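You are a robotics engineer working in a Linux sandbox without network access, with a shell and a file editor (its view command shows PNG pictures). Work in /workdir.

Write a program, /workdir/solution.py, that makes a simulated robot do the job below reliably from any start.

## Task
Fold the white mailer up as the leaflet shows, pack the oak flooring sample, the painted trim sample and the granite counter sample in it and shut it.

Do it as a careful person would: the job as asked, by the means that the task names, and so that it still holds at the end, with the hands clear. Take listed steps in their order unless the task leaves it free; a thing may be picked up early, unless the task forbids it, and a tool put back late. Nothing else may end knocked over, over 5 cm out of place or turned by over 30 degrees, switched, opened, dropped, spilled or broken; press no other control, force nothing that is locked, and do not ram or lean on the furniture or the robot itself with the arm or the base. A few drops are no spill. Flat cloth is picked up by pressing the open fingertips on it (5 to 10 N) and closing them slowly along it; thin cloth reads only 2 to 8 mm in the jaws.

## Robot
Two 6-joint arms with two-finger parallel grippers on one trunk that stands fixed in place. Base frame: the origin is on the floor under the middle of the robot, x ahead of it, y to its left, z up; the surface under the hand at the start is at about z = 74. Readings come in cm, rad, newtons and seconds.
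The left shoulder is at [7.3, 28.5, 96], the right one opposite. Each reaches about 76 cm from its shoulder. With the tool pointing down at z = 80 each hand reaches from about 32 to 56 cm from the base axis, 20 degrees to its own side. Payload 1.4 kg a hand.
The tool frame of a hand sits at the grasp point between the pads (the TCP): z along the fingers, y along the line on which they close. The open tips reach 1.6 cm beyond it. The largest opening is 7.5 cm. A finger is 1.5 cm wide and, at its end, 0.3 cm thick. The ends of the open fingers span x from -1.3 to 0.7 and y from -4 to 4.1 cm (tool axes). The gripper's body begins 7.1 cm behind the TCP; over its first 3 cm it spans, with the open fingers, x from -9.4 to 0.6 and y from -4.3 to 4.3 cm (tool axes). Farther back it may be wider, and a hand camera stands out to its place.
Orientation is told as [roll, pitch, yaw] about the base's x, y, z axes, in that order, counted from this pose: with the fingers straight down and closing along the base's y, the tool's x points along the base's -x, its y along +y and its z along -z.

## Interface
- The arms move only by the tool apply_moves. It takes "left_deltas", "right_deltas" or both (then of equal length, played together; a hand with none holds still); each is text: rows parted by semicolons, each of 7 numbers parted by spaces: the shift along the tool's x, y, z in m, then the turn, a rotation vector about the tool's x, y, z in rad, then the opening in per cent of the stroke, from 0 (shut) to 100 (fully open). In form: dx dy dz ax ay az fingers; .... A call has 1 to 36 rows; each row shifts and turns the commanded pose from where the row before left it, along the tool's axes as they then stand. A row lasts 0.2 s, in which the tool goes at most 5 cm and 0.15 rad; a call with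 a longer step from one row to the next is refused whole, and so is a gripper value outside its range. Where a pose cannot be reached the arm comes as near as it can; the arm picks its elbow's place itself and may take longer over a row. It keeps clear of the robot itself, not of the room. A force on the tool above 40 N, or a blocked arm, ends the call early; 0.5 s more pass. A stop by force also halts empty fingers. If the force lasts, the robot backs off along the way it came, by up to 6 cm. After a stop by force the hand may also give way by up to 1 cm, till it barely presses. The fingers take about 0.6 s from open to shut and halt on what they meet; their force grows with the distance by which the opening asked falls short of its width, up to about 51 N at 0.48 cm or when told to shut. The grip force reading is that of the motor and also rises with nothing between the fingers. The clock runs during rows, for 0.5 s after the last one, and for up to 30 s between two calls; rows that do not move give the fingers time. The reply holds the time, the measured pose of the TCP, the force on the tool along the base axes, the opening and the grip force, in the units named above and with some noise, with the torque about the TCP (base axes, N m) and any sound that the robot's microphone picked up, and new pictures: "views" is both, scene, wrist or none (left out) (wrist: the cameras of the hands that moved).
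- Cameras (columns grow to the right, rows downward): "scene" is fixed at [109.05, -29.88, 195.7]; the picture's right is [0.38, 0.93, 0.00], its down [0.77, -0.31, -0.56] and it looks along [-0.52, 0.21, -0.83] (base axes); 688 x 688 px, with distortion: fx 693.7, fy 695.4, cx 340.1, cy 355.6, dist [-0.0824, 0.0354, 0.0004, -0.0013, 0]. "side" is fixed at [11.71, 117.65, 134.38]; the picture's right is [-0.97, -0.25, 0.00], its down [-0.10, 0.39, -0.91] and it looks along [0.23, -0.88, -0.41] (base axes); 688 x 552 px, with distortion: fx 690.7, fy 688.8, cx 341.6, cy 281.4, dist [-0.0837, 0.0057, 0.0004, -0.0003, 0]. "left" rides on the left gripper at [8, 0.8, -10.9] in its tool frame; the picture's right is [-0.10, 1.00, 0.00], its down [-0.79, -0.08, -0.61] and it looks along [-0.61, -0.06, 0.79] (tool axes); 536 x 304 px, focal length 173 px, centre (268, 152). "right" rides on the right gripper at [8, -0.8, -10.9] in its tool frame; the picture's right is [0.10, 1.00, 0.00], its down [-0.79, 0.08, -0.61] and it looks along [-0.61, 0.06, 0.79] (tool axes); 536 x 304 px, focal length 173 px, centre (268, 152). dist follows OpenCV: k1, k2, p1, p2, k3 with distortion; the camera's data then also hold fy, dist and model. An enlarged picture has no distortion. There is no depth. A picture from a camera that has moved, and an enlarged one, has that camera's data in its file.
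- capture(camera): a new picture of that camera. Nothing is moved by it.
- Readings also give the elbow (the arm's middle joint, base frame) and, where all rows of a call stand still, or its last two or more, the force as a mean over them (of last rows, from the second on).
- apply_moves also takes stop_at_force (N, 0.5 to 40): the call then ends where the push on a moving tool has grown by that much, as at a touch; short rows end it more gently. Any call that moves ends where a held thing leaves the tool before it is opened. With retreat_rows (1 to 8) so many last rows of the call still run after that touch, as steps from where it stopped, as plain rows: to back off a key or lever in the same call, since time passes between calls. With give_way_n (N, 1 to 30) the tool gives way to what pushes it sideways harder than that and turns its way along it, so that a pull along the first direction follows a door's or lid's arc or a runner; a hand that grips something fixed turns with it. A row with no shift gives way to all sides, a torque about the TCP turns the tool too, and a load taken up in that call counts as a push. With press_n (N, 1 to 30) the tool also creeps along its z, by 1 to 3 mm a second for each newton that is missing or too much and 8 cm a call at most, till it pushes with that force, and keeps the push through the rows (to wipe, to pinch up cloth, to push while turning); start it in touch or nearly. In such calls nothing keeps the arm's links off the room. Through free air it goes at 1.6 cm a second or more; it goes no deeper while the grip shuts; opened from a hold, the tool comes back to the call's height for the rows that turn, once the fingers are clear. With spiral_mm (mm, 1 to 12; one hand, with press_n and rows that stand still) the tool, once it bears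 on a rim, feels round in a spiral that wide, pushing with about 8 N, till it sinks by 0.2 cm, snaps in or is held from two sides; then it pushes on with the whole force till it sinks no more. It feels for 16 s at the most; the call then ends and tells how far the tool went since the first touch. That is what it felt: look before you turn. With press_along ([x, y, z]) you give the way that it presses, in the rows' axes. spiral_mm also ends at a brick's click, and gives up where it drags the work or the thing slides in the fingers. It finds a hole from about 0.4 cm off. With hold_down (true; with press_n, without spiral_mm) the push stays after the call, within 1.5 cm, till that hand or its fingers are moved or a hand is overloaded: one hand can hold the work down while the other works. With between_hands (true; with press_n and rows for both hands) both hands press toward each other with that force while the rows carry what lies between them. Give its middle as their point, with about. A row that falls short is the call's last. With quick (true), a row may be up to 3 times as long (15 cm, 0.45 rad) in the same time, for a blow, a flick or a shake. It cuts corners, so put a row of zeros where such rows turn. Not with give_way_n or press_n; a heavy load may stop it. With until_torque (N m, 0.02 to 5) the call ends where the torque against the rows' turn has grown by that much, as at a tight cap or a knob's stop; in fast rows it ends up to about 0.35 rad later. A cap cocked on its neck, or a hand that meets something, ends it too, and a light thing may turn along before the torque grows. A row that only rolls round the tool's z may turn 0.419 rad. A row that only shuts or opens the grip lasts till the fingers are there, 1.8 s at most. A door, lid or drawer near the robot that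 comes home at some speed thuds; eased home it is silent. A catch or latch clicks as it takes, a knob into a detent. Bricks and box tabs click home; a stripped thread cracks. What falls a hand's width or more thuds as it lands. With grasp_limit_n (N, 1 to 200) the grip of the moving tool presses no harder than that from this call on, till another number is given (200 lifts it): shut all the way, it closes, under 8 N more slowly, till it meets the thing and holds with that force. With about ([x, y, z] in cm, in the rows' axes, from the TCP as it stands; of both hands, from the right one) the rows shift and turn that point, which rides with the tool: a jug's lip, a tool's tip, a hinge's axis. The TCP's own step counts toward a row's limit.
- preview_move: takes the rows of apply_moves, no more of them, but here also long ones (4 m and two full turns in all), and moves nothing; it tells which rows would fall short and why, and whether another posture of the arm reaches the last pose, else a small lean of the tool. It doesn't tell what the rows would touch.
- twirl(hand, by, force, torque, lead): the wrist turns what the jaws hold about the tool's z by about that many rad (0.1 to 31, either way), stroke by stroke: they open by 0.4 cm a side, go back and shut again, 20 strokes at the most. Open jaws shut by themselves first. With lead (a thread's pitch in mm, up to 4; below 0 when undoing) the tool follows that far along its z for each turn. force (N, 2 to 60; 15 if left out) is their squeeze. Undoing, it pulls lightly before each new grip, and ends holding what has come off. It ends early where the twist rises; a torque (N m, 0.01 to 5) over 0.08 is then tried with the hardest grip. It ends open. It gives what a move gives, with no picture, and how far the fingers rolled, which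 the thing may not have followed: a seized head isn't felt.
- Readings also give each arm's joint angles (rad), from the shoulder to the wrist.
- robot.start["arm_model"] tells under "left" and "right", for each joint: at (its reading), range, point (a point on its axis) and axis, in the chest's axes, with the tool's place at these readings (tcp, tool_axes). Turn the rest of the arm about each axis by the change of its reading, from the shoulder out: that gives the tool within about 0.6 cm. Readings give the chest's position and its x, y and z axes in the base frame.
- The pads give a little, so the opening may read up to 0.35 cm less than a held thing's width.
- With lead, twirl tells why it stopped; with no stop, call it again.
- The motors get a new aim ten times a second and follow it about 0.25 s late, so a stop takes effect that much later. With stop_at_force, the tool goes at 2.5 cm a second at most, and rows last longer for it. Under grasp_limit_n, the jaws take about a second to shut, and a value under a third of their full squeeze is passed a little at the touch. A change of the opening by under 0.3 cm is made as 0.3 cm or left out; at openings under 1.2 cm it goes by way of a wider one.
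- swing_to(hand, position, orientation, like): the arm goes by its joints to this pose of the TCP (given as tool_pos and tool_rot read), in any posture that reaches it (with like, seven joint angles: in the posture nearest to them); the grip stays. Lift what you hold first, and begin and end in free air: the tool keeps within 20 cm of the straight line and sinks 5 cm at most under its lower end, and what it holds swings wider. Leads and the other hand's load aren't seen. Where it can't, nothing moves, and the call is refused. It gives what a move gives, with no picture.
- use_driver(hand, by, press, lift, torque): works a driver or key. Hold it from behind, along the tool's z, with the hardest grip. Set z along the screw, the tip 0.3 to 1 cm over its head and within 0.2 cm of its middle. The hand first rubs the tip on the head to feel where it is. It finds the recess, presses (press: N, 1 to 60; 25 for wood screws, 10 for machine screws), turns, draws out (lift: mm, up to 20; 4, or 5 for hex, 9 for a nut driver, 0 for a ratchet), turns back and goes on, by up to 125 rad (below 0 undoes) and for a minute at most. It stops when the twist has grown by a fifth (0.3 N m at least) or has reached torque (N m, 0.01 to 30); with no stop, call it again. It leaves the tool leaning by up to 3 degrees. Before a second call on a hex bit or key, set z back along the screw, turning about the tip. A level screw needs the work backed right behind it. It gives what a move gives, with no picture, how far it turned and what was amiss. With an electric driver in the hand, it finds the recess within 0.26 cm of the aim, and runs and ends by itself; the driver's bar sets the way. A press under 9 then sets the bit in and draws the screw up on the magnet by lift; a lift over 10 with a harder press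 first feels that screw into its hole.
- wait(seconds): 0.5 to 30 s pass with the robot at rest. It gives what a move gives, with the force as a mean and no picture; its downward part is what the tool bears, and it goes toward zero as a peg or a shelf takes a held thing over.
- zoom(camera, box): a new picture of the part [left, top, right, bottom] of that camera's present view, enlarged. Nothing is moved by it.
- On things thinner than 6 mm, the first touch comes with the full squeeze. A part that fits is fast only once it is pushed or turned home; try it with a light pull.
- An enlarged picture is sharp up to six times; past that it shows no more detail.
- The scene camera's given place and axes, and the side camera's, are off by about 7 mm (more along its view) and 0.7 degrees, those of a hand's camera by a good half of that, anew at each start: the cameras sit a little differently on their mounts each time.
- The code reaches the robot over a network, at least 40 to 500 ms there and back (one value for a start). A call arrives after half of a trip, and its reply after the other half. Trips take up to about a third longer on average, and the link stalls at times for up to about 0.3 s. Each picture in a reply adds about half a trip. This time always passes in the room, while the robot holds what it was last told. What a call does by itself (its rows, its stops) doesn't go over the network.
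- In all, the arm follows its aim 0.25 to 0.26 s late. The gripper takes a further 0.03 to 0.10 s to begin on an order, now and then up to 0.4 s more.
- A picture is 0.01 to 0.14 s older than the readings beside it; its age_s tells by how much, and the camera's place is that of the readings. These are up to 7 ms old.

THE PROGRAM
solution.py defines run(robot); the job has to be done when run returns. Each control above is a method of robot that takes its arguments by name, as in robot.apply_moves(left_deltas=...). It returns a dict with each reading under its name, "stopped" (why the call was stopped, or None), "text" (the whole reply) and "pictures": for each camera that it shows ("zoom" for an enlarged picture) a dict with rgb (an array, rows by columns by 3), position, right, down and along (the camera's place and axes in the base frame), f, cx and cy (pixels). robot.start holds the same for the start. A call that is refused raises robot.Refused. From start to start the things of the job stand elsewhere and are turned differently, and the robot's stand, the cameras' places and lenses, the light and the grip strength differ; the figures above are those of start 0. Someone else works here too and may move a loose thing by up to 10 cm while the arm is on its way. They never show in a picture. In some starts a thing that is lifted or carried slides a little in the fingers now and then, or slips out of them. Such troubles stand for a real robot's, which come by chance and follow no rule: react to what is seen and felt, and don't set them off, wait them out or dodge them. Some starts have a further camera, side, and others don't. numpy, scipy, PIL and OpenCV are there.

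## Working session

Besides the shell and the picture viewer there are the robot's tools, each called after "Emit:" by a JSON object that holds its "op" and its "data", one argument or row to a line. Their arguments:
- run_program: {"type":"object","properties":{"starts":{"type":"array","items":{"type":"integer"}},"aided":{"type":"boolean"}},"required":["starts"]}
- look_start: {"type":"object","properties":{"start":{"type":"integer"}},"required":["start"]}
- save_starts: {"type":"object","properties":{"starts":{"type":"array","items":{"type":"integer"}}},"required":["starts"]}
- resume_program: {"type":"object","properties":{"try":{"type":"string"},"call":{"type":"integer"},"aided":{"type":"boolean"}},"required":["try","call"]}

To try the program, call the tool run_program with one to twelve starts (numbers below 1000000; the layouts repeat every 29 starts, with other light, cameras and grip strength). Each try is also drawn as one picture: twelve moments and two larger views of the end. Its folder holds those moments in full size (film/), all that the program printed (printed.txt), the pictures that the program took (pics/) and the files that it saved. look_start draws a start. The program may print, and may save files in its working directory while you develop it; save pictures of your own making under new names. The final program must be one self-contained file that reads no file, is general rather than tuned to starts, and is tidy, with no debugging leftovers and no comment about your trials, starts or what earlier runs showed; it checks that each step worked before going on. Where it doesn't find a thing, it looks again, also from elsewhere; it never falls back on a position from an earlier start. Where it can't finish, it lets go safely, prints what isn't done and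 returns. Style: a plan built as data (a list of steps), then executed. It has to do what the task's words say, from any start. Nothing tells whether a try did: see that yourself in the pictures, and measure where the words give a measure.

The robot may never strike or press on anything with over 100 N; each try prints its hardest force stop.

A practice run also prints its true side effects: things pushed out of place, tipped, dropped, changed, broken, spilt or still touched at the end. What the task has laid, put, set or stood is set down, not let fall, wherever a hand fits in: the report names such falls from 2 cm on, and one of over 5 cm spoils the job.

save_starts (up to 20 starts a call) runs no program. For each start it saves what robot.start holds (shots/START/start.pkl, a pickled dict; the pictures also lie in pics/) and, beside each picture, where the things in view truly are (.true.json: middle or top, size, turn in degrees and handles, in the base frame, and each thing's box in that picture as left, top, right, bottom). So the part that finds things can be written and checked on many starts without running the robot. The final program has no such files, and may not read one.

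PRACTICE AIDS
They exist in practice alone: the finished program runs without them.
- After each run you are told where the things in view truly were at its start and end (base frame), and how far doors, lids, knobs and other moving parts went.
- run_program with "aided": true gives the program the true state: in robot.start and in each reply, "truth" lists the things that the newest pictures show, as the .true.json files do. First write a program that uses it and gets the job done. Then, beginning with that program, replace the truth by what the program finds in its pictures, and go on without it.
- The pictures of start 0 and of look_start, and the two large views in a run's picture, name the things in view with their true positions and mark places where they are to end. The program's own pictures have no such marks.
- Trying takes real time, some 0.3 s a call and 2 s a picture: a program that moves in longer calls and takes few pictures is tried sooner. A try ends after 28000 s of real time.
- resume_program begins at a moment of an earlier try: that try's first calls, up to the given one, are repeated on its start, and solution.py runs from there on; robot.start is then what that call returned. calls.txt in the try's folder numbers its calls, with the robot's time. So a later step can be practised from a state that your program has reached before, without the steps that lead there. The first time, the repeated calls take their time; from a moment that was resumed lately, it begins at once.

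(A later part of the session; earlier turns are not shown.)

Emit:
{"op": "run_program", "data": {
  "starts": [91,87,109,110,111,112,113,114,115,116,117,118],
  "aided": true
}}

```text
start 91: the program ran to its end; ended at 587 s after 402 calls; force stops 1, the hardest at 40 N; side effects: none; picture: runs/046_start91/film.png
truly, at the start (base frame, cm): white mailer middle [31.4, -7.4, 74.1], turned -97.0 degrees; oak flooring sample middle [32.7, 26.5, 74.8], turned -154.0 degrees; white mailer inside top [31.8, -7.4, 74.3], turned -97.0 degrees; painted trim sample middle [50.1, -46.2, 74.8], turned -136.0 degrees; granite counter sample middle [27.5, -42.5, 74.8], turned 122.0 degrees; white mailer left front ear middle [24.0, 5.0, 74.1], turned to -0.0 degrees (shut 90.0, open 0.0); white mailer front wall middle [22.5, -6.3, 74.1], turned to 0.0 degrees (shut 90.0, open 0.0); white mailer right inner wall middle [28.9, -27.9, 74.1], turned to 0.0 degrees (shut 90.0, open 0.0); white mailer left outer wall middle [32.9, 5.4, 74.1], turned to -0.0 degrees (shut 90.0, open 0.0); white mailer right wall top middle [29.4, -24.1, 74.1], turned to 0.0 degrees (shut 90.0, open 0.0); white mailer left wall top middle [33.4, 9.3, 74.1], turned to 0.0 degrees (shut 90.0, open 0.0); white mailer right outer wall middle [29.9, -20.2, 74.1], turned to -0.0 degrees (shut 90.0, open 0.0); white mailer left back ear middle [41.5, 2.9, 74.1], turned to 0.0 degrees (shut 90.0, open 0.0); white mailer left inner wall middle [33.9, 13.1, 74.1], turned to 0.0 degrees (shut 90.0, open 0.0); white mailer back wall middle [40.3, -8.5, 74.1], turned to -0.0 degrees (shut 90.0, open 0.0); white mailer right back ear middle [38.8, -19.8, 74.1], turned to 0.0 degrees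 (shut 90.0, open 0.0)
truly, at the end (base frame, cm): white mailer middle [36.7, -3.3, 74.1], turned -88.0 degrees; oak flooring sample middle [37.6, -3.4, 75.1], turned 92.0 degrees; white mailer inside top [37.1, -3.3, 74.3], turned -88.0 degrees; painted trim sample middle [36.8, -3.6, 76.7], turned -89.0 degrees; white mailer left wall top middle [36.4, 5.7, 81.3], turned to 86.0 degrees (shut 90.0, open 0.0); white mailer right wall top middle [37.0, -12.4, 81.3], turned to 89.3 degrees (shut 90.0, open 0.0); white mailer left front ear middle [33.3, 5.6, 77.6], turned to 89.5 degrees (shut 90.0, open 0.0); white mailer left outer wall middle [36.4, 6.0, 77.7], turned to 89.6 degrees (shut 90.0, open 0.0); white mailer right outer wall middle [37.0, -12.7, 77.7], turned to 89.6 degrees (shut 90.0, open 0.0); white mailer left inner wall middle [36.4, 5.3, 77.8], turned to 93.4 degrees (shut 90.0, open 0.0); white mailer right inner wall middle [37.0, -12.0, 77.8], turned to 90.1 degrees (shut 90.0, open 0.0); white mailer left lid wing middle [36.6, 4.7, 78.4], turned to 93.5 degrees (shut 90.0, open 0.0); white mailer right lid wing middle [37.1, -11.3, 78.4], turned to 94.1 degrees (shut 90.0, open 0.0); white mailer left back ear middle [39.3, 5.8, 77.5], turned to 89.5 degrees (shut 90.0, open 0.0); white mailer right back ear middle [39.9, -12.2, 77.5], turned to 89.5 degrees (shut 90.0, open 0.0); white mailer lid middle [36.7, -3.3, 81.0], turned to 91.4 degrees (shut 90.0, open 0.0)
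truly, parts that move: white mailer left front ear turns from 90 (shut) to 0 (open) degrees: -0 at the start, -71.6 to 90 on the way, 89.5 at the end; white mailer front wall turns from 90 (shut) to 0 (open) degrees: 0 at the start, 0 to 159.3 on the way, 89.3 at the end; white mailer right inner wall turns from 90 (shut) to 0 (open) degrees: 0 at the start, 0 to 126.5 on the way, 90.1 at the end; white mailer left outer wall turns from 90 (shut) to 0 (open) degrees: -0 at the start, -0 to 90.4 on the way, 89.6 at the end; white mailer right wall top turns from 90 (shut) to 0 (open) degrees: 0 at the start, 0 to 90.6 on the way, 89.3 at the end; white mailer left wall top turns from 90 (shut) to 0 (open) degrees: 0 at the start, 0 to 87.5 on the way, 86 at the end; white mailer right outer wall turns from 90 (shut) to 0 (open) degrees: -0 at the start, -3.4 to 90.4 on the way, 89.6 at the end; white mailer left back ear turns from 90 (shut) to 0 (open) degrees: 0 at the start, 0 to 93.4 on the way, 89.5 at the end
The mailer is folded, packed and shut.

start 87: the program ran to its end; ended at 547 s after 360 calls; force stops 0; side effects: none; picture: runs/046_start87/film.png
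truly, at the start (base frame, cm): white mailer middle [31.9, -15.1, 74.1], turned -69.0 degrees; oak flooring sample middle [43.6, 31.4, 74.8], turned 80.0 degrees; white mailer inside top [32.3, -15.0, 74.3], turned -69.0 degrees; painted trim sample middle [50.5, -41.6, 74.8], turned 10.0 degrees; granite counter sample middle [28.6, -39.9, 74.8], turned 11.0 degrees; white mailer right front ear middle [27.9, -28.9, 74.1], turned to -0.0 degrees (shut 90.0, open 0.0); white mailer left outer wall middle [27.2, -3.1, 74.1], turned to -0.0 degrees (shut 90.0, open 0.0); white mailer left wall top middle [25.8, 0.5, 74.1], turned to 0.0 degrees (shut 90.0, open 0.0); white mailer right outer wall middle [36.6, -27.1, 74.1], turned to -0.0 degrees (shut 90.0, open 0.0); white mailer front wall middle [23.6, -18.3, 74.1], turned to -0.0 degrees (shut 90.0, open 0.0); white mailer left inner wall middle [24.4, 4.1, 74.1], turned to 0.0 degrees (shut 90.0, open 0.0); white mailer right wall top middle [38.0, -30.7, 74.1], turned to 0.0 degrees (shut 90.0, open 0.0); white mailer left front ear middle [19.6, -7.7, 74.1], turned to -0.0 degrees (shut 90.0, open 0.0); white mailer left back ear middle [36.0, -1.3, 74.1], turned to 0.0 degrees (shut 90.0, open 0.0); white mailer right inner wall middle [39.4, -34.3, 74.1], turned to 0.0 degrees (shut 90.0, open 0.0); white mailer back wall middle [40.3, -11.8, 74.1], turned to -0.0 degrees (shut 90.0, open 0.0)
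truly, at the end (base frame, cm): white mailer middle [35.8, -4.1, 74.1], turned -92.0 degrees; oak flooring sample middle [36.9, -4.0, 75.1], turned -91.0 degrees; white mailer inside top [36.2, -4.1, 74.3], turned -92.0 degrees; painted trim sample middle [36.3, -5.0, 76.7], turned 87.0 degrees; granite counter sample middle [36.3, -4.6, 78.3], turned 87.0 degrees; white mailer right wall top middle [35.5, -13.1, 81.3], turned to 89.4 degrees (shut 90.0, open 0.0); white mailer left wall top middle [36.2, 4.9, 81.3], turned to 88.9 degrees (shut 90.0, open 0.0); white mailer left front ear middle [33.1, 5.0, 77.6], turned to 89.5 degrees (shut 90.0, open 0.0); white mailer right front ear middle [32.5, -13.0, 77.6], turned to 89.5 degrees (shut 90.0, open 0.0); white mailer right outer wall middle [35.5, -13.5, 77.7], turned to 89.6 degrees (shut 90.0, open 0.0); white mailer left outer wall middle [36.2, 5.2, 77.7], turned to 89.6 degrees (shut 90.0, open 0.0); white mailer right inner wall middle [35.5, -12.8, 77.8], turned to 90.0 degrees (shut 90.0, open 0.0); white mailer left inner wall middle [36.1, 4.5, 77.8], turned to 90.5 degrees (shut 90.0, open 0.0); white mailer right lid wing middle [35.7, -12.3, 78.4], turned to 91.4 degrees (shut 90.0, open 0.0); white mailer left lid wing middle [36.3, 3.9, 78.4], turned to 94.6 degrees (shut 90.0, open 0.0); white mailer right back ear middle [38.4, -13.2, 77.5], turned to 89.5 degrees (shut 90.0, open 0.0)
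truly, parts that move: white mailer right front ear turns from 90 (shut) to 0 (open) degrees: -0 at the start, -74.7 to 90 on the way, 89.5 at the end; white mailer left outer wall turns from 90 (shut) to 0 (open) degrees: -0 at the start, -0 to 90.3 on the way, 89.6 at the end; white mailer left wall top turns from 90 (shut) to 0 (open) degrees: 0 at the start, 0 to 90.2 on the way, 88.9 at the end; white mailer right outer wall turns from 90 (shut) to 0 (open) degrees: -0 at the start, -0.2 to 90.4 on the way, 89.6 at the end; white mailer front wall turns from 90 (shut) to 0 (open) degrees: -0 at the start, -0 to 160.3 on the way, 89.3 at the end; white mailer left inner wall turns from 90 (shut) to 0 (open) degrees: 0 at the start, 0 to 106 on the way, 90.5 at the end; white mailer right wall top turns from 90 (shut) to 0 (open) degrees: 0 at the start, 0 to 90.6 on the way, 89.4 at the end; white mailer left front ear turns from 90 (shut) to 0 (open) degrees: -0 at the start, -74.7 to 90 on the way, 89.5 at the end
The mailer is folded, packed and shut.

start 109: the program ran to its end; ended at 570 s after 381 calls; force stops 0; side effects: none; picture: runs/046_start109/film.png
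truly, at the start (base frame, cm): white mailer middle [42.2, 9.3, 74.1], turned -109.0 degrees; oak flooring sample middle [45.5, 39.2, 74.8], turned -1.0 degrees; white mailer inside top [42.6, 9.2, 74.3], turned -109.0 degrees; painted trim sample middle [53.0, -21.1, 74.8], turned -130.0 degrees; granite counter sample middle [40.0, -25.9, 74.8], turned -8.0 degrees; white mailer right inner wall middle [35.4, -10.1, 74.1], turned to 0.0 degrees (shut 90.0, open 0.0); white mailer right wall top middle [36.6, -6.5, 74.1], turned to 0.0 degrees (shut 90.0, open 0.0); white mailer left front ear middle [37.7, 23.0, 74.1], turned to -0.0 degrees (shut 90.0, open 0.0); white mailer right outer wall middle [37.9, -2.9, 74.1], turned to -0.0 degrees (shut 90.0, open 0.0); white mailer front wall middle [33.8, 12.3, 74.1], turned to 0.0 degrees (shut 90.0, open 0.0); white mailer right front ear middle [30.1, 1.5, 74.1], turned to -0.0 degrees (shut 90.0, open 0.0); white mailer left outer wall middle [46.5, 21.5, 74.1], turned to -0.0 degrees (shut 90.0, open 0.0); white mailer left wall top middle [47.8, 25.1, 74.1], turned to 0.0 degrees (shut 90.0, open 0.0); white mailer right back ear middle [46.7, -4.4, 74.1], turned to 0.0 degrees (shut 90.0, open 0.0); white mailer left inner wall middle [49.1, 28.7, 74.1], turned to 0.0 degrees (shut 90.0, open 0.0); white mailer left back ear middle [54.3, 17.1, 74.1], turned to 0.0 degrees (shut 90.0, open 0.0)
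truly, at the end (base frame, cm): white mailer middle [38.1, -0.5, 74.1], turned -90.0 degrees; oak flooring sample middle [39.2, -1.0, 75.1], turned -92.0 degrees; white mailer inside top [38.5, -0.5, 74.3], turned -90.0 degrees; painted trim sample middle [38.4, -0.8, 76.7], turned -91.0 degrees; granite counter sample middle [38.8, -0.8, 78.3], turned 92.0 degrees; white mailer left wall top middle [38.1, 8.5, 81.3], turned to 89.3 degrees (shut 90.0, open 0.0); white mailer right wall top middle [38.1, -9.5, 81.3], turned to 89.7 degrees (shut 90.0, open 0.0); white mailer left front ear middle [35.1, 8.5, 77.6], turned to 89.5 degrees (shut 90.0, open 0.0); white mailer right front ear middle [35.1, -9.5, 77.6], turned to 89.5 degrees (shut 90.0, open 0.0); white mailer left outer wall middle [38.1, 8.8, 77.7], turned to 89.6 degrees (shut 90.0, open 0.0); white mailer right outer wall middle [38.1, -9.9, 77.7], turned to 89.6 degrees (shut 90.0, open 0.0); white mailer left inner wall middle [38.1, 8.1, 77.8], turned to 90.2 degrees (shut 90.0, open 0.0); white mailer right inner wall middle [38.1, -9.2, 77.8], turned to 89.7 degrees (shut 90.0, open 0.0); white mailer left lid wing middle [38.3, 7.4, 78.4], turned to 95.8 degrees (shut 90.0, open 0.0); white mailer right lid wing middle [38.3, -8.5, 78.4], turned to 95.5 degrees (shut 90.0, open 0.0); white mailer right back ear middle [41.0, -9.5, 77.5], turned to 89.5 degrees (shut 90.0, open 0.0)
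truly, parts that move: white mailer right inner wall turns from 90 (shut) to 0 (open) degrees: 0 at the start, 0 to 127.5 on the way, 89.7 at the end; white mailer right wall top turns from 90 (shut) to 0 (open) degrees: 0 at the start, 0 to 90.9 on the way, 89.7 at the end; white mailer left front ear turns from 90 (shut) to 0 (open) degrees: -0 at the start, -72.5 to 90 on the way, 89.5 at the end; white mailer right outer wall turns from 90 (shut) to 0 (open) degrees: -0 at the start, -2.7 to 90.4 on the way, 89.6 at the end; white mailer front wall turns from 90 (shut) to 0 (open) degrees: 0 at the start, 0 to 159.6 on the way, 89.3 at the end; white mailer right front ear turns from 90 (shut) to 0 (open) degrees: -0 at the start, -72.5 to 90 on the way, 89.5 at the end; white mailer left outer wall turns from 90 (shut) to 0 (open) degrees: -0 at the start, -0 to 90.3 on the way, 89.6 at the end; white mailer left wall top turns from 90 (shut) to 0 (open) degrees: 0 at the start, 0 to 99.4 on the way, 89.3 at the end
The mailer is folded, packed and shut.

start 110: the program ran to its end; ended at 475 s after 341 calls; force stops 0; side effects: none; picture: runs/046_start110/film.png
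truly, at the start (base frame, cm): white mailer middle [42.8, -4.4, 74.1], turned -107.0 degrees; oak flooring sample middle [56.8, 27.3, 74.8], turned -64.0 degrees; white mailer inside top [43.2, -4.5, 74.3], turned -107.0 degrees; painted trim sample middle [67.8, -27.9, 74.8], turned -32.0 degrees; granite counter sample middle [55.2, -40.2, 74.8], turned 133.0 degrees; white mailer right inner wall middle [36.9, -24.1, 74.1], turned to 0.0 degrees (shut 90.0, open 0.0); white mailer right wall top middle [38.0, -20.4, 74.1], turned to 0.0 degrees (shut 90.0, open 0.0); white mailer right outer wall middle [39.1, -16.7, 74.1], turned to -0.0 degrees (shut 90.0, open 0.0); white mailer right front ear middle [31.1, -12.7, 74.1], turned to -0.0 degrees (shut 90.0, open 0.0); white mailer left front ear middle [37.7, 9.1, 74.1], turned to -0.0 degrees (shut 90.0, open 0.0); white mailer front wall middle [34.3, -1.8, 74.1], turned to 0.0 degrees (shut 90.0, open 0.0); white mailer right back ear middle [48.0, -17.8, 74.1], turned to 0.0 degrees (shut 90.0, open 0.0); white mailer left outer wall middle [46.5, 8.0, 74.1], turned to -0.0 degrees (shut 90.0, open 0.0); white mailer left wall top middle [47.6, 11.7, 74.1], turned to 0.0 degrees (shut 90.0, open 0.0); white mailer right lid wing middle [56.6, -19.8, 74.1], turned to 0.0 degrees (shut 90.0, open 0.0); white mailer back wall middle [51.4, -7.0, 74.1], turned to -0.0 degrees (shut 90.0, open 0.0)
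truly, at the end (base frame, cm): white mailer middle [39.4, 1.3, 74.1], turned -91.0 degrees; oak flooring sample middle [40.3, 1.5, 75.1], turned -90.0 degrees; white mailer inside top [39.8, 1.3, 74.3], turned -91.0 degrees; painted trim sample middle [40.3, 1.0, 76.7], turned 89.0 degrees; granite counter sample middle [40.2, 1.2, 78.3], turned -88.0 degrees; white mailer right wall top middle [39.3, -7.7, 81.3], turned to 89.4 degrees (shut 90.0, open 0.0); white mailer left wall top middle [39.5, 10.3, 81.3], turned to 90.1 degrees (shut 90.0, open 0.0); white mailer left front ear middle [36.5, 10.4, 77.6], turned to 89.5 degrees (shut 90.0, open 0.0); white mailer right front ear middle [36.2, -7.6, 77.6], turned to 89.5 degrees (shut 90.0, open 0.0); white mailer right outer wall middle [39.3, -8.0, 77.7], turned to 89.6 degrees (shut 90.0, open 0.0); white mailer left outer wall middle [39.5, 10.7, 77.7], turned to 89.6 degrees (shut 90.0, open 0.0); white mailer right inner wall middle [39.3, -7.3, 77.8], turned to 90.0 degrees (shut 90.0, open 0.0); white mailer left inner wall middle [39.5, 10.0, 77.8], turned to 89.3 degrees (shut 90.0, open 0.0); white mailer right lid wing middle [39.5, -6.7, 78.4], turned to 94.1 degrees (shut 90.0, open 0.0); white mailer left lid wing middle [39.7, 9.3, 78.4], turned to 95.7 degrees (shut 90.0, open 0.0); white mailer right back ear middle [42.2, -7.7, 77.5], turned to 89.5 degrees (shut 90.0, open 0.0)
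truly, parts that move: white mailer right inner wall turns from 90 (shut) to 0 (open) degrees: 0 at the start, 0 to 110 on the way, 90 at the end; white mailer right wall top turns from 90 (shut) to 0 (open) degrees: 0 at the start, 0 to 94.9 on the way, 89.4 at the end; white mailer right outer wall turns from 90 (shut) to 0 (open) degrees: -0 at the start, -1.5 to 90.3 on the way, 89.6 at the end; white mailer right front ear turns from 90 (shut) to 0 (open) degrees: -0 at the start, -71.4 to 90 on the way, 89.5 at the end; white mailer left front ear turns from 90 (shut) to 0 (open) degrees: -0 at the start, -71.4 to 90 on the way, 89.5 at the end; white mailer front wall turns from 90 (shut) to 0 (open) degrees: 0 at the start, 0 to 159.2 on the way, 89.3 at the end; white mailer right back ear turns from 90 (shut) to 0 (open) degrees: 0 at the start, 0 to 91.4 on the way, 89.5 at the end; white mailer left outer wall turns from 90 (shut) to 0 (open) degrees: -0 at the start, -0 to 90.3 on the way, 89.6 at the end
The mailer is folded, packed and shut.

start 111: the program ran to its end; ended at 552 s after 369 calls; force stops 0; side effects: none; picture: runs/046_start111/film.png
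truly, at the start (base frame, cm): white mailer middle [41.0, 3.7, 74.1], turned -91.0 degrees; oak flooring sample middle [59.3, 35.6, 74.8], turned -178.0 degrees; white mailer inside top [41.4, 3.7, 74.3], turned -91.0 degrees; painted trim sample middle [62.5, -27.6, 74.8], turned 48.0 degrees; granite counter sample middle [37.4, -31.6, 74.8], turned -91.0 degrees; white mailer left front ear middle [32.3, 15.3, 74.1], turned to -0.0 degrees (shut 90.0, open 0.0); white mailer right front ear middle [32.0, -7.5, 74.1], turned to -0.0 degrees (shut 90.0, open 0.0); white mailer front wall middle [32.0, 3.9, 74.1], turned to 0.0 degrees (shut 90.0, open 0.0); white mailer right wall top middle [40.7, -13.0, 74.1], turned to 0.0 degrees (shut 90.0, open 0.0); white mailer right outer wall middle [40.8, -9.2, 74.1], turned to -0.0 degrees (shut 90.0, open 0.0); white mailer right inner wall middle [40.7, -16.9, 74.1], turned to 0.0 degrees (shut 90.0, open 0.0); white mailer left outer wall middle [41.1, 16.6, 74.1], turned to -0.0 degrees (shut 90.0, open 0.0); white mailer left wall top middle [41.2, 20.5, 74.1], turned to 0.0 degrees (shut 90.0, open 0.0); white mailer left inner wall middle [41.2, 24.3, 74.1], turned to 0.0 degrees (shut 90.0, open 0.0); white mailer left back ear middle [49.9, 15.0, 74.1], turned to 0.0 degrees (shut 90.0, open 0.0); white mailer right back ear middle [49.6, -7.8, 74.1], turned to 0.0 degrees (shut 90.0, open 0.0)
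truly, at the end (base frame, cm): white mailer middle [36.5, -0.4, 74.1], turned -92.0 degrees; oak flooring sample middle [38.0, -0.1, 75.1], turned 87.0 degrees; white mailer inside top [36.9, -0.4, 74.3], turned -92.0 degrees; painted trim sample middle [37.4, 0.0, 76.7], turned 87.0 degrees; granite counter sample middle [37.3, -0.9, 78.3], turned 88.0 degrees; white mailer right wall top middle [36.2, -9.4, 81.3], turned to 89.5 degrees (shut 90.0, open 0.0); white mailer left wall top middle [36.8, 8.6, 81.3], turned to 89.0 degrees (shut 90.0, open 0.0); white mailer left front ear middle [33.8, 8.7, 77.6], turned to 89.5 degrees (shut 90.0, open 0.0); white mailer right front ear middle [33.2, -9.3, 77.6], turned to 89.5 degrees (shut 90.0, open 0.0); white mailer right outer wall middle [36.2, -9.7, 77.7], turned to 89.6 degrees (shut 90.0, open 0.0); white mailer left outer wall middle [36.8, 9.0, 77.7], turned to 89.6 degrees (shut 90.0, open 0.0); white mailer right inner wall middle [36.2, -9.0, 77.8], turned to 89.9 degrees (shut 90.0, open 0.0); white mailer left inner wall middle [36.8, 8.3, 77.8], turned to 90.4 degrees (shut 90.0, open 0.0); white mailer left lid wing middle [37.0, 7.8, 78.4], turned to 90.5 degrees (shut 90.0, open 0.0); white mailer right lid wing middle [36.4, -8.4, 78.4], turned to 94.1 degrees (shut 90.0, open 0.0); white mailer right back ear middle [39.2, -9.5, 77.5], turned to 89.5 degrees (shut 90.0, open 0.0)
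truly, parts that move: white mailer left front ear turns from 90 (shut) to 0 (open) degrees: -0 at the start, -71.5 to 90 on the way, 89.5 at the end; white mailer right front ear turns from 90 (shut) to 0 (open) degrees: -0 at the start, -71.5 to 90.5 on the way, 89.5 at the end; white mailer front wall turns from 90 (shut) to 0 (open) degrees: 0 at the start, 0 to 159.2 on the way, 89.3 at the end; white mailer right wall top turns from 90 (shut) to 0 (open) degrees: 0 at the start, 0 to 90.8 on the way, 89.5 at the end; white mailer right outer wall turns from 90 (shut) to 0 (open) degrees: -0 at the start, -4.5 to 90.4 on the way, 89.6 at the end; white mailer right inner wall turns from 90 (shut) to 0 (open) degrees: 0 at the start, 0 to 127.6 on the way, 89.9 at the end; white mailer left outer wall turns from 90 (shut) to 0 (open) degrees: -0 at the start, -0 to 90.4 on the way, 89.6 at the end; white mailer left wall top turns from 90 (shut) to 0 (open) degrees: 0 at the start, 0 to 90.5 on the way, 89 at the end
The mailer is folded, packed and shut.

start 112: the program ran to its end; ended at 505 s after 356 calls; force stops 0; side effects: none; picture: runs/046_start112/film.png
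truly, at the start (base frame, cm): white mailer middle [39.4, 3.9, 74.1], turned -99.0 degrees; oak flooring sample middle [41.2, 39.4, 74.8], turned 143.0 degrees; white mailer inside top [39.8, 3.9, 74.3], turned -99.0 degrees; painted trim sample middle [52.7, -32.2, 74.8], turned 8.0 degrees; granite counter sample middle [55.7, -18.2, 74.8], turned 105.0 degrees; white mailer right front ear middle [29.0, -6.0, 74.1], turned to -0.0 degrees (shut 90.0, open 0.0); white mailer right wall top middle [36.9, -12.7, 74.1], turned to 0.0 degrees (shut 90.0, open 0.0); white mailer right outer wall middle [37.5, -8.8, 74.1], turned to -0.0 degrees (shut 90.0, open 0.0); white mailer right inner wall middle [36.4, -16.5, 74.1], turned to 0.0 degrees (shut 90.0, open 0.0); white mailer left front ear middle [32.4, 16.5, 74.1], turned to -0.0 degrees (shut 90.0, open 0.0); white mailer right back ear middle [46.4, -8.7, 74.1], turned to 0.0 degrees (shut 90.0, open 0.0); white mailer front wall middle [30.6, 5.2, 74.1], turned to 0.0 degrees (shut 90.0, open 0.0); white mailer left outer wall middle [41.3, 16.7, 74.1], turned to -0.0 degrees (shut 90.0, open 0.0); white mailer left wall top middle [41.9, 20.5, 74.1], turned to 0.0 degrees (shut 90.0, open 0.0); white mailer left inner wall middle [42.5, 24.3, 74.1], turned to 0.0 degrees (shut 90.0, open 0.0); white mailer back wall middle [48.3, 2.6, 74.1], turned to -0.0 degrees (shut 90.0, open 0.0)
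truly, at the end (base frame, cm): white mailer middle [37.8, -0.1, 74.1], turned -91.0 degrees; oak flooring sample middle [38.5, 0.9, 75.1], turned 89.0 degrees; white mailer inside top [38.2, -0.1, 74.3], turned -91.0 degrees; painted trim sample middle [38.6, 0.2, 76.7], turned 88.0 degrees; granite counter sample middle [38.5, 0.0, 78.3], turned -90.0 degrees; white mailer right wall top middle [37.6, -9.1, 81.3], turned to 89.4 degrees (shut 90.0, open 0.0); white mailer left wall top middle [38.0, 8.9, 81.3], turned to 89.1 degrees (shut 90.0, open 0.0); white mailer right front ear middle [34.5, -9.0, 77.6], turned to 89.5 degrees (shut 90.0, open 0.0); white mailer left front ear middle [35.0, 9.0, 77.6], turned to 89.5 degrees (shut 90.0, open 0.0); white mailer right outer wall middle [37.6, -9.5, 77.7], turned to 89.6 degrees (shut 90.0, open 0.0); white mailer left outer wall middle [38.0, 9.2, 77.7], turned to 89.6 degrees (shut 90.0, open 0.0); white mailer right inner wall middle [37.6, -8.7, 77.8], turned to 90.0 degrees (shut 90.0, open 0.0); white mailer left inner wall middle [38.0, 8.5, 77.8], turned to 90.3 degrees (shut 90.0, open 0.0); white mailer right lid wing middle [37.8, -8.1, 78.4], turned to 94.8 degrees (shut 90.0, open 0.0); white mailer left lid wing middle [38.2, 7.8, 78.4], turned to 95.8 degrees (shut 90.0, open 0.0); white mailer right back ear middle [40.5, -9.2, 77.5], turned to 89.5 degrees (shut 90.0, open 0.0)
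truly, parts that move: white mailer right front ear turns from 90 (shut) to 0 (open) degrees: -0 at the start, -73.4 to 90.5 on the way, 89.5 at the end; white mailer right wall top turns from 90 (shut) to 0 (open) degrees: 0 at the start, 0 to 99.2 on the way, 89.4 at the end; white mailer right outer wall turns from 90 (shut) to 0 (open) degrees: -0 at the start, -0.9 to 90.3 on the way, 89.6 at the end; white mailer right inner wall turns from 90 (shut) to 0 (open) degrees: 0 at the start, 0 to 106.6 on the way, 90 at the end; white mailer left front ear turns from 90 (shut) to 0 (open) degrees: -0 at the start, -73.4 to 90 on the way, 89.5 at the end; white mailer right back ear turns from 90 (shut) to 0 (open) degrees: 0 at the start, 0 to 90.6 on the way, 89.5 at the end; white mailer front wall turns from 90 (shut) to 0 (open) degrees: 0 at the start, 0 to 159.8 on the way, 89.3 at the end; white mailer left outer wall turns from 90 (shut) to 0 (open) degrees: -0 at the start, -0 to 90.4 on the way, 89.6 at the end
The mailer is folded, packed and shut.

start 113: the program ran to its end; ended at 524 s after 389 calls; force stops 0; side effects: none; picture: runs/046_start113/film.png
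truly, at the start (base frame, cm): white mailer middle [38.7, 8.5, 74.1], turned -105.0 degrees; oak flooring sample middle [39.5, 41.3, 74.8], turned -145.0 degrees; white mailer inside top [39.1, 8.4, 74.3], turned -105.0 degrees; painted trim sample middle [46.5, -34.6, 74.8], turned -25.0 degrees; granite counter sample middle [49.1, -20.1, 74.8], turned 134.0 degrees; white mailer left front ear middle [33.2, 21.8, 74.1], turned to -0.0 degrees (shut 90.0, open 0.0); white mailer left outer wall middle [42.1, 20.9, 74.1], turned to -0.0 degrees (shut 90.0, open 0.0); white mailer left wall top middle [43.1, 24.7, 74.1], turned to 0.0 degrees (shut 90.0, open 0.0); white mailer left inner wall middle [44.1, 28.4, 74.1], turned to 0.0 degrees (shut 90.0, open 0.0); white mailer front wall middle [30.1, 10.8, 74.1], turned to 0.0 degrees (shut 90.0, open 0.0); white mailer left back ear middle [50.2, 17.2, 74.1], turned to 0.0 degrees (shut 90.0, open 0.0); white mailer back wall middle [47.4, 6.1, 74.1], turned to -0.0 degrees (shut 90.0, open 0.0); white mailer right inner wall middle [33.3, -11.4, 74.1], turned to 0.0 degrees (shut 90.0, open 0.0); white mailer right wall top middle [34.3, -7.7, 74.1], turned to 0.0 degrees (shut 90.0, open 0.0); white mailer right front ear middle [27.2, -0.2, 74.1], turned to -0.0 degrees (shut 90.0, open 0.0); white mailer right outer wall middle [35.4, -4.0, 74.1], turned to -0.0 degrees (shut 90.0, open 0.0)
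truly, at the end (base frame, cm): white mailer middle [35.7, 0.9, 74.1], turned -88.0 degrees; oak flooring sample middle [36.7, 0.8, 75.1], turned 92.0 degrees; white mailer inside top [36.1, 0.9, 74.3], turned -88.0 degrees; painted trim sample middle [36.4, 0.7, 76.7], turned 92.0 degrees; granite counter sample middle [36.9, 0.8, 78.3], turned -86.0 degrees; white mailer left wall top middle [35.4, 9.9, 81.3], turned to 86.1 degrees (shut 90.0, open 0.0); white mailer left front ear middle [32.4, 9.8, 77.6], turned to 89.5 degrees (shut 90.0, open 0.0); white mailer right wall top middle [36.1, -8.1, 81.3], turned to 86.4 degrees (shut 90.0, open 0.0); white mailer left outer wall middle [35.4, 10.3, 77.7], turned to 89.6 degrees (shut 90.0, open 0.0); white mailer left inner wall middle [35.4, 9.6, 77.8], turned to 93.4 degrees (shut 90.0, open 0.0); white mailer right outer wall middle [36.1, -8.4, 77.7], turned to 89.6 degrees (shut 90.0, open 0.0); white mailer left lid wing middle [35.6, 8.9, 78.4], turned to 94.7 degrees (shut 90.0, open 0.0); white mailer left back ear middle [38.3, 10.0, 77.5], turned to 89.5 degrees (shut 90.0, open 0.0); white mailer right inner wall middle [36.1, -7.7, 77.8], turned to 93.0 degrees (shut 90.0, open 0.0); white mailer right lid wing middle [36.2, -7.1, 78.4], turned to 94.2 degrees (shut 90.0, open 0.0); white mailer right back ear middle [39.0, -8.0, 77.5], turned to 89.5 degrees (shut 90.0, open 0.0)
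truly, parts that move: white mailer left front ear turns from 90 (shut) to 0 (open) degrees: -0 at the start, -73.5 to 90.3 on the way, 89.5 at the end; white mailer left outer wall turns from 90 (shut) to 0 (open) degrees: -0 at the start, -0 to 90.5 on the way, 89.6 at the end; white mailer left wall top turns from 90 (shut) to 0 (open) degrees: 0 at the start, 0 to 87.3 on the way, 86.1 at the end; white mailer left inner wall turns from 90 (shut) to 0 (open) degrees: 0 at the start, 0 to 129.3 on the way, 93.4 at the end; white mailer front wall turns from 90 (shut) to 0 (open) degrees: 0 at the start, 0 to 159.9 on the way, 89.3 at the end; white mailer left back ear turns from 90 (shut) to 0 (open) degrees: 0 at the start, 0 to 90.8 on the way, 89.5 at the end; white mailer back wall turns from 90 (shut) to 0 (open) degrees: -0 at the start, -0.2 to 91.1 on the way, 91.1 at the end; white mailer right inner wall turns from 90 (shut) to 0 (open) degrees: 0 at the start, 0 to 133.1 on the way, 93 at the end
The mailer is folded, packed and shut.

start 114: the program ran to its end; ended at 467 s after 353 calls; force stops 0; side effects: none; picture: runs/046_start114/film.png
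truly, at the start (base frame, cm): white mailer middle [33.1, 4.4, 74.1], turned -80.0 degrees; oak flooring sample middle [48.4, 39.4, 74.8], turned -161.0 degrees; white mailer inside top [33.5, 4.5, 74.3], turned -80.0 degrees; painted trim sample middle [50.5, -36.0, 74.8], turned 41.0 degrees; granite counter sample middle [52.5, -16.5, 74.8], turned -8.0 degrees; white mailer right wall top middle [36.0, -12.1, 74.1], turned to 0.0 degrees (shut 90.0, open 0.0); white mailer right inner wall middle [36.6, -15.9, 74.1], turned to 0.0 degrees (shut 90.0, open 0.0); white mailer right outer wall middle [35.3, -8.3, 74.1], turned to -0.0 degrees (shut 90.0, open 0.0); white mailer right front ear middle [26.4, -8.3, 74.1], turned to -0.0 degrees (shut 90.0, open 0.0); white mailer right back ear middle [43.7, -5.3, 74.1], turned to 0.0 degrees (shut 90.0, open 0.0); white mailer left outer wall middle [30.9, 17.1, 74.1], turned to -0.0 degrees (shut 90.0, open 0.0); white mailer left wall top middle [30.3, 21.0, 74.1], turned to 0.0 degrees (shut 90.0, open 0.0); white mailer front wall middle [24.3, 2.9, 74.1], turned to 0.0 degrees (shut 90.0, open 0.0); white mailer left front ear middle [22.5, 14.1, 74.1], turned to -0.0 degrees (shut 90.0, open 0.0); white mailer left back ear middle [39.8, 17.2, 74.1], turned to 0.0 degrees (shut 90.0, open 0.0); white mailer left inner wall middle [29.6, 24.7, 74.1], turned to 0.0 degrees (shut 90.0, open 0.0)
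truly, at the end (base frame, cm): white mailer middle [38.2, 2.0, 74.1], turned -90.0 degrees; oak flooring sample middle [39.2, 1.8, 75.1], turned 90.0 degrees; white mailer inside top [38.6, 2.0, 74.3], turned -90.0 degrees; painted trim sample middle [39.1, 1.2, 76.7], turned 91.0 degrees; granite counter sample middle [39.2, 1.3, 78.3], turned 90.0 degrees; white mailer left wall top middle [38.3, 11.0, 81.2], turned to 90.6 degrees (shut 90.0, open 0.0); white mailer left front ear middle [35.2, 11.0, 77.6], turned to 89.5 degrees (shut 90.0, open 0.0); white mailer right wall top middle [38.2, -7.1, 81.3], turned to 89.8 degrees (shut 90.0, open 0.0); white mailer right front ear middle [35.2, -7.0, 77.6], turned to 89.5 degrees (shut 90.0, open 0.0); white mailer left outer wall middle [38.3, 11.3, 77.7], turned to 89.6 degrees (shut 90.0, open 0.0); white mailer right outer wall middle [38.2, -7.4, 77.7], turned to 89.6 degrees (shut 90.0, open 0.0); white mailer left inner wall middle [38.3, 10.6, 77.8], turned to 88.9 degrees (shut 90.0, open 0.0); white mailer left lid wing middle [38.4, 9.9, 78.4], turned to 94.6 degrees (shut 90.0, open 0.0); white mailer right inner wall middle [38.2, -6.7, 77.8], turned to 89.6 degrees (shut 90.0, open 0.0); white mailer right lid wing middle [38.4, -6.2, 78.4], turned to 91.6 degrees (shut 90.0, open 0.0); white mailer left back ear middle [41.2, 11.0, 77.5], turned to 89.5 degrees (shut 90.0, open 0.0)
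truly, parts that move: white mailer right wall top turns from 90 (shut) to 0 (open) degrees: 0 at the start, 0 to 97.9 on the way, 89.8 at the end; white mailer right inner wall turns from 90 (shut) to 0 (open) degrees: 0 at the start, 0 to 106.1 on the way, 89.6 at the end; white mailer right outer wall turns from 90 (shut) to 0 (open) degrees: -0 at the start, -2.8 to 90.3 on the way, 89.6 at the end; white mailer right front ear turns from 90 (shut) to 0 (open) degrees: -0 at the start, -71.1 to 90 on the way, 89.5 at the end; white mailer right back ear turns from 90 (shut) to 0 (open) degrees: 0 at the start, 0 to 92.4 on the way, 89.5 at the end; white mailer left outer wall turns from 90 (shut) to 0 (open) degrees: -0 at the start, -0 to 90.3 on the way, 89.6 at the end; white mailer left wall top turns from 90 (shut) to 0 (open) degrees: 0 at the start, 0 to 99.2 on the way, 90.6 at the end; white mailer front wall turns from 90 (shut) to 0 (open) degrees: 0 at the start, 0 to 159.1 on the way, 89.3 at the end
The mailer is folded, packed and shut.

start 115: the program ran to its end; ended at 587 s after 383 calls; force stops 0; side effects: none; picture: runs/046_start115/film.png
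truly, at the start (base frame, cm): white mailer middle [34.7, -6.1, 74.1], turned -115.0 degrees; oak flooring sample middle [43.5, 27.8, 74.8], turned -19.0 degrees; white mailer inside top [35.1, -6.2, 74.3], turned -115.0 degrees; painted trim sample middle [48.1, -52.7, 74.8], turned -165.0 degrees; granite counter sample middle [55.3, -31.8, 74.8], turned 76.0 degrees; white mailer left front ear middle [31.4, 8.0, 74.1], turned to -0.0 degrees (shut 90.0, open 0.0); white mailer front wall middle [26.6, -2.3, 74.1], turned to 0.0 degrees (shut 90.0, open 0.0); white mailer left outer wall middle [40.1, 5.7, 74.1], turned to -0.0 degrees (shut 90.0, open 0.0); white mailer left wall top middle [41.7, 9.2, 74.1], turned to 0.0 degrees (shut 90.0, open 0.0); white mailer left inner wall middle [43.3, 12.7, 74.1], turned to 0.0 degrees (shut 90.0, open 0.0); white mailer right front ear middle [21.9, -12.7, 74.1], turned to -0.0 degrees (shut 90.0, open 0.0); white mailer right inner wall middle [26.1, -24.8, 74.1], turned to 0.0 degrees (shut 90.0, open 0.0); white mailer right wall top middle [27.7, -21.3, 74.1], turned to 0.0 degrees (shut 90.0, open 0.0); white mailer right outer wall middle [29.3, -17.8, 74.1], turned to -0.0 degrees (shut 90.0, open 0.0); white mailer right back ear middle [37.9, -20.1, 74.1], turned to 0.0 degrees (shut 90.0, open 0.0); white mailer left back ear middle [47.5, 0.6, 74.1], turned to 0.0 degrees (shut 90.0, open 0.0)
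truly, at the end (base frame, cm): white mailer middle [37.9, -0.6, 74.1], turned -93.0 degrees; oak flooring sample middle [38.7, -0.1, 75.1], turned -93.0 degrees; white mailer inside top [38.3, -0.6, 74.3], turned -93.0 degrees; painted trim sample middle [38.4, -0.4, 76.7], turned -94.0 degrees; granite counter sample middle [38.0, -1.7, 78.3], turned 85.0 degrees; white mailer left wall top middle [38.4, 8.5, 81.3], turned to 86.4 degrees (shut 90.0, open 0.0); white mailer left front ear middle [35.3, 8.6, 77.6], turned to 89.5 degrees (shut 90.0, open 0.0); white mailer right wall top middle [37.4, -9.6, 81.3], turned to 87.4 degrees (shut 90.0, open 0.0); white mailer right front ear middle [34.3, -9.4, 77.6], turned to 89.5 degrees (shut 90.0, open 0.0); white mailer left outer wall middle [38.4, 8.8, 77.7], turned to 89.6 degrees (shut 90.0, open 0.0); white mailer right outer wall middle [37.3, -9.9, 77.7], turned to 89.6 degrees (shut 90.0, open 0.0); white mailer left inner wall middle [38.4, 8.1, 77.8], turned to 93.1 degrees (shut 90.0, open 0.0); white mailer left lid wing middle [38.5, 7.5, 78.4], turned to 93.7 degrees (shut 90.0, open 0.0); white mailer right inner wall middle [37.4, -9.2, 77.8], turned to 92.0 degrees (shut 90.0, open 0.0); white mailer right lid wing middle [37.6, -8.5, 78.4], turned to 96.2 degrees (shut 90.0, open 0.0); white mailer left back ear middle [41.3, 8.3, 77.5], turned to 89.5 degrees (shut 90.0, open 0.0)
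truly, parts that move: white mailer left front ear turns from 90 (shut) to 0 (open) degrees: -0 at the start, -72.3 to 90 on the way, 89.5 at the end; white mailer front wall turns from 90 (shut) to 0 (open) degrees: 0 at the start, 0 to 159.5 on the way, 89.3 at the end; white mailer left outer wall turns from 90 (shut) to 0 (open) degrees: -0 at the start, -0 to 90.4 on the way, 89.6 at the end; white mailer left wall top turns from 90 (shut) to 0 (open) degrees: 0 at the start, 0 to 87.8 on the way, 86.4 at the end; white mailer left inner wall turns from 90 (shut) to 0 (open) degrees: 0 at the start, 0 to 133 on the way, 93.1 at the end; white mailer right front ear turns from 90 (shut) to 0 (open) degrees: -0 at the start, -72.3 to 90.4 on the way, 89.5 at the end; white mailer right inner wall turns from 90 (shut) to 0 (open) degrees: 0 at the start, 0 to 131.1 on the way, 92 at the end; white mailer right wall top turns from 90 (shut) to 0 (open) degrees: 0 at the start, 0 to 88.8 on the way, 87.4 at the end
The mailer is folded, packed and shut.

start 116: the program ran to its end; ended at 487 s after 385 calls; force stops 1, the hardest at 40 N; side effects: none; picture: runs/046_start116/film.png
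truly, at the start (base frame, cm): white mailer middle [31.9, -15.1, 74.1], turned -69.0 degrees; oak flooring sample middle [43.6, 31.4, 74.8], turned 80.0 degrees; white mailer inside top [32.3, -15.0, 74.3], turned -69.0 degrees; painted trim sample middle [50.5, -41.6, 74.8], turned 10.0 degrees; granite counter sample middle [28.6, -39.9, 74.8], turned 11.0 degrees; white mailer left wall top middle [25.8, 0.5, 74.1], turned to 0.0 degrees (shut 90.0, open 0.0); white mailer right front ear middle [27.9, -28.9, 74.1], turned to -0.0 degrees (shut 90.0, open 0.0); white mailer left outer wall middle [27.2, -3.1, 74.1], turned to -0.0 degrees (shut 90.0, open 0.0); white mailer left inner wall middle [24.4, 4.1, 74.1], turned to 0.0 degrees (shut 90.0, open 0.0); white mailer left back ear middle [36.0, -1.3, 74.1], turned to 0.0 degrees (shut 90.0, open 0.0); white mailer left front ear middle [19.6, -7.7, 74.1], turned to -0.0 degrees (shut 90.0, open 0.0); white mailer front wall middle [23.6, -18.3, 74.1], turned to -0.0 degrees (shut 90.0, open 0.0); white mailer right outer wall middle [36.6, -27.1, 74.1], turned to -0.0 degrees (shut 90.0, open 0.0); white mailer right wall top middle [38.0, -30.7, 74.1], turned to 0.0 degrees (shut 90.0, open 0.0); white mailer right inner wall middle [39.4, -34.3, 74.1], turned to 0.0 degrees (shut 90.0, open 0.0); white mailer back wall middle [40.3, -11.8, 74.1], turned to -0.0 degrees (shut 90.0, open 0.0)
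truly, at the end (base frame, cm): white mailer middle [35.5, -4.5, 74.1], turned -93.0 degrees; oak flooring sample middle [36.4, -3.7, 75.1], turned -93.0 degrees; white mailer inside top [35.9, -4.5, 74.3], turned -93.0 degrees; painted trim sample middle [36.3, -5.0, 76.7], turned 87.0 degrees; granite counter sample middle [36.3, -4.7, 78.3], turned 88.0 degrees; white mailer right wall top middle [35.0, -13.5, 81.3], turned to 90.1 degrees (shut 90.0, open 0.0); white mailer left wall top middle [35.9, 4.5, 81.3], turned to 89.1 degrees (shut 90.0, open 0.0); white mailer left front ear middle [32.9, 4.7, 77.6], turned to 89.5 degrees (shut 90.0, open 0.0); white mailer right front ear middle [32.0, -13.3, 77.6], turned to 89.5 degrees (shut 90.0, open 0.0); white mailer right outer wall middle [35.0, -13.8, 77.7], turned to 89.6 degrees (shut 90.0, open 0.0); white mailer left outer wall middle [35.9, 4.9, 77.7], turned to 89.6 degrees (shut 90.0, open 0.0); white mailer right inner wall middle [35.1, -13.1, 77.8], turned to 89.3 degrees (shut 90.0, open 0.0); white mailer left inner wall middle [35.9, 4.1, 77.8], turned to 90.3 degrees (shut 90.0, open 0.0); white mailer left lid wing middle [36.1, 3.7, 78.4], turned to 89.2 degrees (shut 90.0, open 0.0); white mailer right lid wing middle [35.3, -12.5, 78.4], turned to 94.1 degrees (shut 90.0, open 0.0); white mailer right back ear middle [38.0, -13.6, 77.5], turned to 89.5 degrees (shut 90.0, open 0.0)
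truly, parts that move: white mailer left wall top turns from 90 (shut) to 0 (open) degrees: 0 at the start, 0 to 90.6 on the way, 89.1 at the end; white mailer right front ear turns from 90 (shut) to 0 (open) degrees: -0 at the start, -72.6 to 90.1 on the way, 89.5 at the end; white mailer left outer wall turns from 90 (shut) to 0 (open) degrees: -0 at the start, -0 to 90.4 on the way, 89.6 at the end; white mailer left inner wall turns from 90 (shut) to 0 (open) degrees: 0 at the start, 0 to 124.7 on the way, 90.3 at the end; white mailer left back ear turns from 90 (shut) to 0 (open) degrees: 0 at the start, 0 to 90 on the way, 89.5 at the end; white mailer left front ear turns from 90 (shut) to 0 (open) degrees: -0 at the start, -72.6 to 90 on the way, 89.5 at the end; white mailer front wall turns from 90 (shut) to 0 (open) degrees: -0 at the start, -0 to 159.6 on the way, 89.3 at the end; white mailer right outer wall turns from 90 (shut) to 0 (open) degrees: -0 at the start, -1.4 to 90.3 on the way, 89.6 at the end
The mailer is folded, packed and shut.

start 117: the program ran to its end; ended at 682 s after 396 calls; force stops 0; side effects: none; picture: runs/046_start117/film.png
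truly, at the start (base frame, cm): white mailer middle [27.4, -9.0, 74.1], turned -66.0 degrees; oak flooring sample middle [46.3, 24.0, 74.8], turned -123.0 degrees; white mailer inside top [27.7, -8.8, 74.3], turned -66.0 degrees; painted trim sample middle [50.2, -25.7, 74.8], turned -15.0 degrees; granite counter sample middle [32.2, -36.4, 74.8], turned 12.0 degrees; white mailer right inner wall middle [35.6, -27.8, 74.1], turned to 0.0 degrees (shut 90.0, open 0.0); white mailer right wall top middle [34.1, -24.3, 74.1], turned to 0.0 degrees (shut 90.0, open 0.0); white mailer left back ear middle [30.9, 5.0, 74.1], turned to 0.0 degrees (shut 90.0, open 0.0); white mailer left outer wall middle [22.2, 2.9, 74.1], turned to -0.0 degrees (shut 90.0, open 0.0); white mailer right outer wall middle [32.5, -20.8, 74.1], turned to -0.0 degrees (shut 90.0, open 0.0); white mailer left wall top middle [20.7, 6.4, 74.1], turned to 0.0 degrees (shut 90.0, open 0.0); white mailer back wall middle [35.6, -5.4, 74.1], turned to -0.0 degrees (shut 90.0, open 0.0); white mailer left inner wall middle [19.1, 9.9, 74.1], turned to 0.0 degrees (shut 90.0, open 0.0); white mailer right front ear middle [23.9, -22.9, 74.1], turned to -0.0 degrees (shut 90.0, open 0.0); white mailer left front ear middle [14.7, -2.0, 74.1], turned to -0.0 degrees (shut 90.0, open 0.0); white mailer left lid wing middle [39.3, 8.0, 74.1], turned to 0.0 degrees (shut 90.0, open 0.0)
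truly, at the end (base frame, cm): white mailer middle [38.9, 1.1, 74.1], turned -91.0 degrees; oak flooring sample middle [39.8, 1.3, 75.1], turned 86.0 degrees; white mailer inside top [39.3, 1.1, 74.3], turned -91.0 degrees; painted trim sample middle [39.4, 0.3, 76.7], turned 88.0 degrees; granite counter sample middle [39.5, -0.5, 78.3], turned 87.0 degrees; white mailer right wall top middle [38.7, -7.9, 81.3], turned to 89.8 degrees (shut 90.0, open 0.0); white mailer left wall top middle [39.1, 10.1, 81.2], turned to 90.6 degrees (shut 90.0, open 0.0); white mailer right front ear middle [35.7, -7.8, 77.6], turned to 89.5 degrees (shut 90.0, open 0.0); white mailer left front ear middle [36.1, 10.2, 77.6], turned to 89.5 degrees (shut 90.0, open 0.0); white mailer right outer wall middle [38.7, -8.2, 77.7], turned to 89.6 degrees (shut 90.0, open 0.0); white mailer left outer wall middle [39.1, 10.5, 77.7], turned to 89.6 degrees (shut 90.0, open 0.0); white mailer right inner wall middle [38.7, -7.5, 77.8], turned to 89.6 degrees (shut 90.0, open 0.0); white mailer right lid wing middle [38.9, -6.9, 78.4], turned to 93.8 degrees (shut 90.0, open 0.0); white mailer left inner wall middle [39.1, 9.7, 77.8], turned to 88.8 degrees (shut 90.0, open 0.0); white mailer right back ear middle [41.6, -8.0, 77.5], turned to 89.5 degrees (shut 90.0, open 0.0); white mailer left lid wing middle [39.3, 9.0, 78.4], turned to 95.9 degrees (shut 90.0, open 0.0)
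truly, parts that move: white mailer right inner wall turns from 90 (shut) to 0 (open) degrees: 0 at the start, 0 to 108.4 on the way, 89.6 at the end; white mailer right wall top turns from 90 (shut) to 0 (open) degrees: 0 at the start, 0 to 99.3 on the way, 89.8 at the end; white mailer left back ear turns from 90 (shut) to 0 (open) degrees: 0 at the start, 0 to 91.2 on the way, 89.5 at the end; white mailer left outer wall turns from 90 (shut) to 0 (open) degrees: -0 at the start, -0 to 90.3 on the way, 89.6 at the end; white mailer right outer wall turns from 90 (shut) to 0 (open) degrees: -0 at the start, -3 to 90.3 on the way, 89.6 at the end; white mailer left wall top turns from 90 (shut) to 0 (open) degrees: 0 at the start, 0 to 97.8 on the way, 90.6 at the end; white mailer back wall turns from 90 (shut) to 0 (open) degrees: -0 at the start, -0.1 to 91.1 on the way, 91.1 at the end; white mailer left inner wall turns from 90 (shut) to 0 (open) degrees: 0 at the start, 0 to 104.3 on the way, 88.8 at the end
The mailer is folded, packed and shut.

start 118: the program ran to its end; ended at 650 s after 375 calls; force stops 0; side effects: none; picture: runs/046_start118/film.png
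truly, at the start (base frame, cm): white mailer middle [28.7, -6.6, 74.1], turned -86.0 degrees; oak flooring sample middle [36.5, 26.0, 74.8], turned -110.0 degrees; white mailer inside top [29.1, -6.6, 74.3], turned -86.0 degrees; painted trim sample middle [53.6, -32.1, 74.8], turned 125.0 degrees; granite counter sample middle [46.9, -44.0, 74.8], turned -121.0 degrees; white mailer left outer wall middle [27.8, 6.3, 74.1], turned to -0.0 degrees (shut 90.0, open 0.0); white mailer left wall top middle [27.6, 10.1, 74.1], turned to 0.0 degrees (shut 90.0, open 0.0); white mailer left front ear middle [19.1, 4.2, 74.1], turned to -0.0 degrees (shut 90.0, open 0.0); white mailer left back ear middle [36.7, 5.4, 74.1], turned to 0.0 degrees (shut 90.0, open 0.0); white mailer left inner wall middle [27.3, 14.0, 74.1], turned to 0.0 degrees (shut 90.0, open 0.0); white mailer front wall middle [19.8, -7.2, 74.1], turned to 0.0 degrees (shut 90.0, open 0.0); white mailer back wall middle [37.6, -6.0, 74.1], turned to -0.0 degrees (shut 90.0, open 0.0); white mailer left lid wing middle [45.6, 5.4, 74.1], turned to 0.0 degrees (shut 90.0, open 0.0); white mailer lid middle [46.4, -5.4, 74.1], turned to -0.0 degrees (shut 90.0, open 0.0); white mailer right front ear middle [20.7, -18.6, 74.1], turned to -0.0 degrees (shut 90.0, open 0.0); white mailer right outer wall middle [29.5, -19.5, 74.1], turned to -0.0 degrees (shut 90.0, open 0.0)
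truly, at the end (base frame, cm): white mailer middle [36.5, -4.6, 74.1], turned -91.0 degrees; oak flooring sample middle [37.2, -4.3, 75.1], turned 92.0 degrees; white mailer inside top [36.9, -4.6, 74.3], turned -91.0 degrees; painted trim sample middle [37.7, -3.9, 76.7], turned -92.0 degrees; granite counter sample middle [37.8, -4.2, 78.3], turned -92.0 degrees; white mailer right wall top middle [36.4, -13.6, 81.3], turned to 89.6 degrees (shut 90.0, open 0.0); white mailer left wall top middle [36.6, 4.5, 81.3], turned to 88.7 degrees (shut 90.0, open 0.0); white mailer left front ear middle [33.5, 4.5, 77.6], turned to 89.5 degrees (shut 90.0, open 0.0); white mailer right front ear middle [33.4, -13.5, 77.6], turned to 89.5 degrees (shut 90.0, open 0.0); white mailer left outer wall middle [36.6, 4.8, 77.7], turned to 89.6 degrees (shut 90.0, open 0.0); white mailer right outer wall middle [36.4, -13.9, 77.7], turned to 89.6 degrees (shut 90.0, open 0.0); white mailer left inner wall middle [36.6, 4.1, 77.8], turned to 90.7 degrees (shut 90.0, open 0.0); white mailer right inner wall middle [36.4, -13.2, 77.8], turned to 89.9 degrees (shut 90.0, open 0.0); white mailer left lid wing middle [36.7, 3.5, 78.4], turned to 92.5 degrees (shut 90.0, open 0.0); white mailer right lid wing middle [36.6, -12.6, 78.4], turned to 93.9 degrees (shut 90.0, open 0.0); white mailer right back ear middle [39.3, -13.6, 77.5], turned to 89.5 degrees (shut 90.0, open 0.0)
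truly, parts that move: white mailer left outer wall turns from 90 (shut) to 0 (open) degrees: -0 at the start, -0 to 90.3 on the way, 89.6 at the end; white mailer left wall top turns from 90 (shut) to 0 (open) degrees: 0 at the start, 0 to 98 on the way, 88.7 at the end; white mailer left front ear turns from 90 (shut) to 0 (open) degrees: -0 at the start, -71.7 to 90 on the way, 89.5 at the end; white mailer left back ear turns from 90 (shut) to 0 (open) degrees: 0 at the start, 0 to 91.7 on the way, 89.5 at the end; white mailer left inner wall turns from 90 (shut) to 0 (open) degrees: 0 at the start, 0 to 111 on the way, 90.7 at the end; white mailer front wall turns from 90 (shut) to 0 (open) degrees: 0 at the start, 0 to 159.3 on the way, 89.3 at the end; white mailer back wall turns from 90 (shut) to 0 (open) degrees: -0 at the start, -0.1 to 91.1 on the way, 91.1 at the end; white mailer left lid wing turns from 90 (shut) to 0 (open) degrees: 0 at the start, -1.4 to 172 on the way, 92.5 at the end
The mailer is folded, packed and shut.
```

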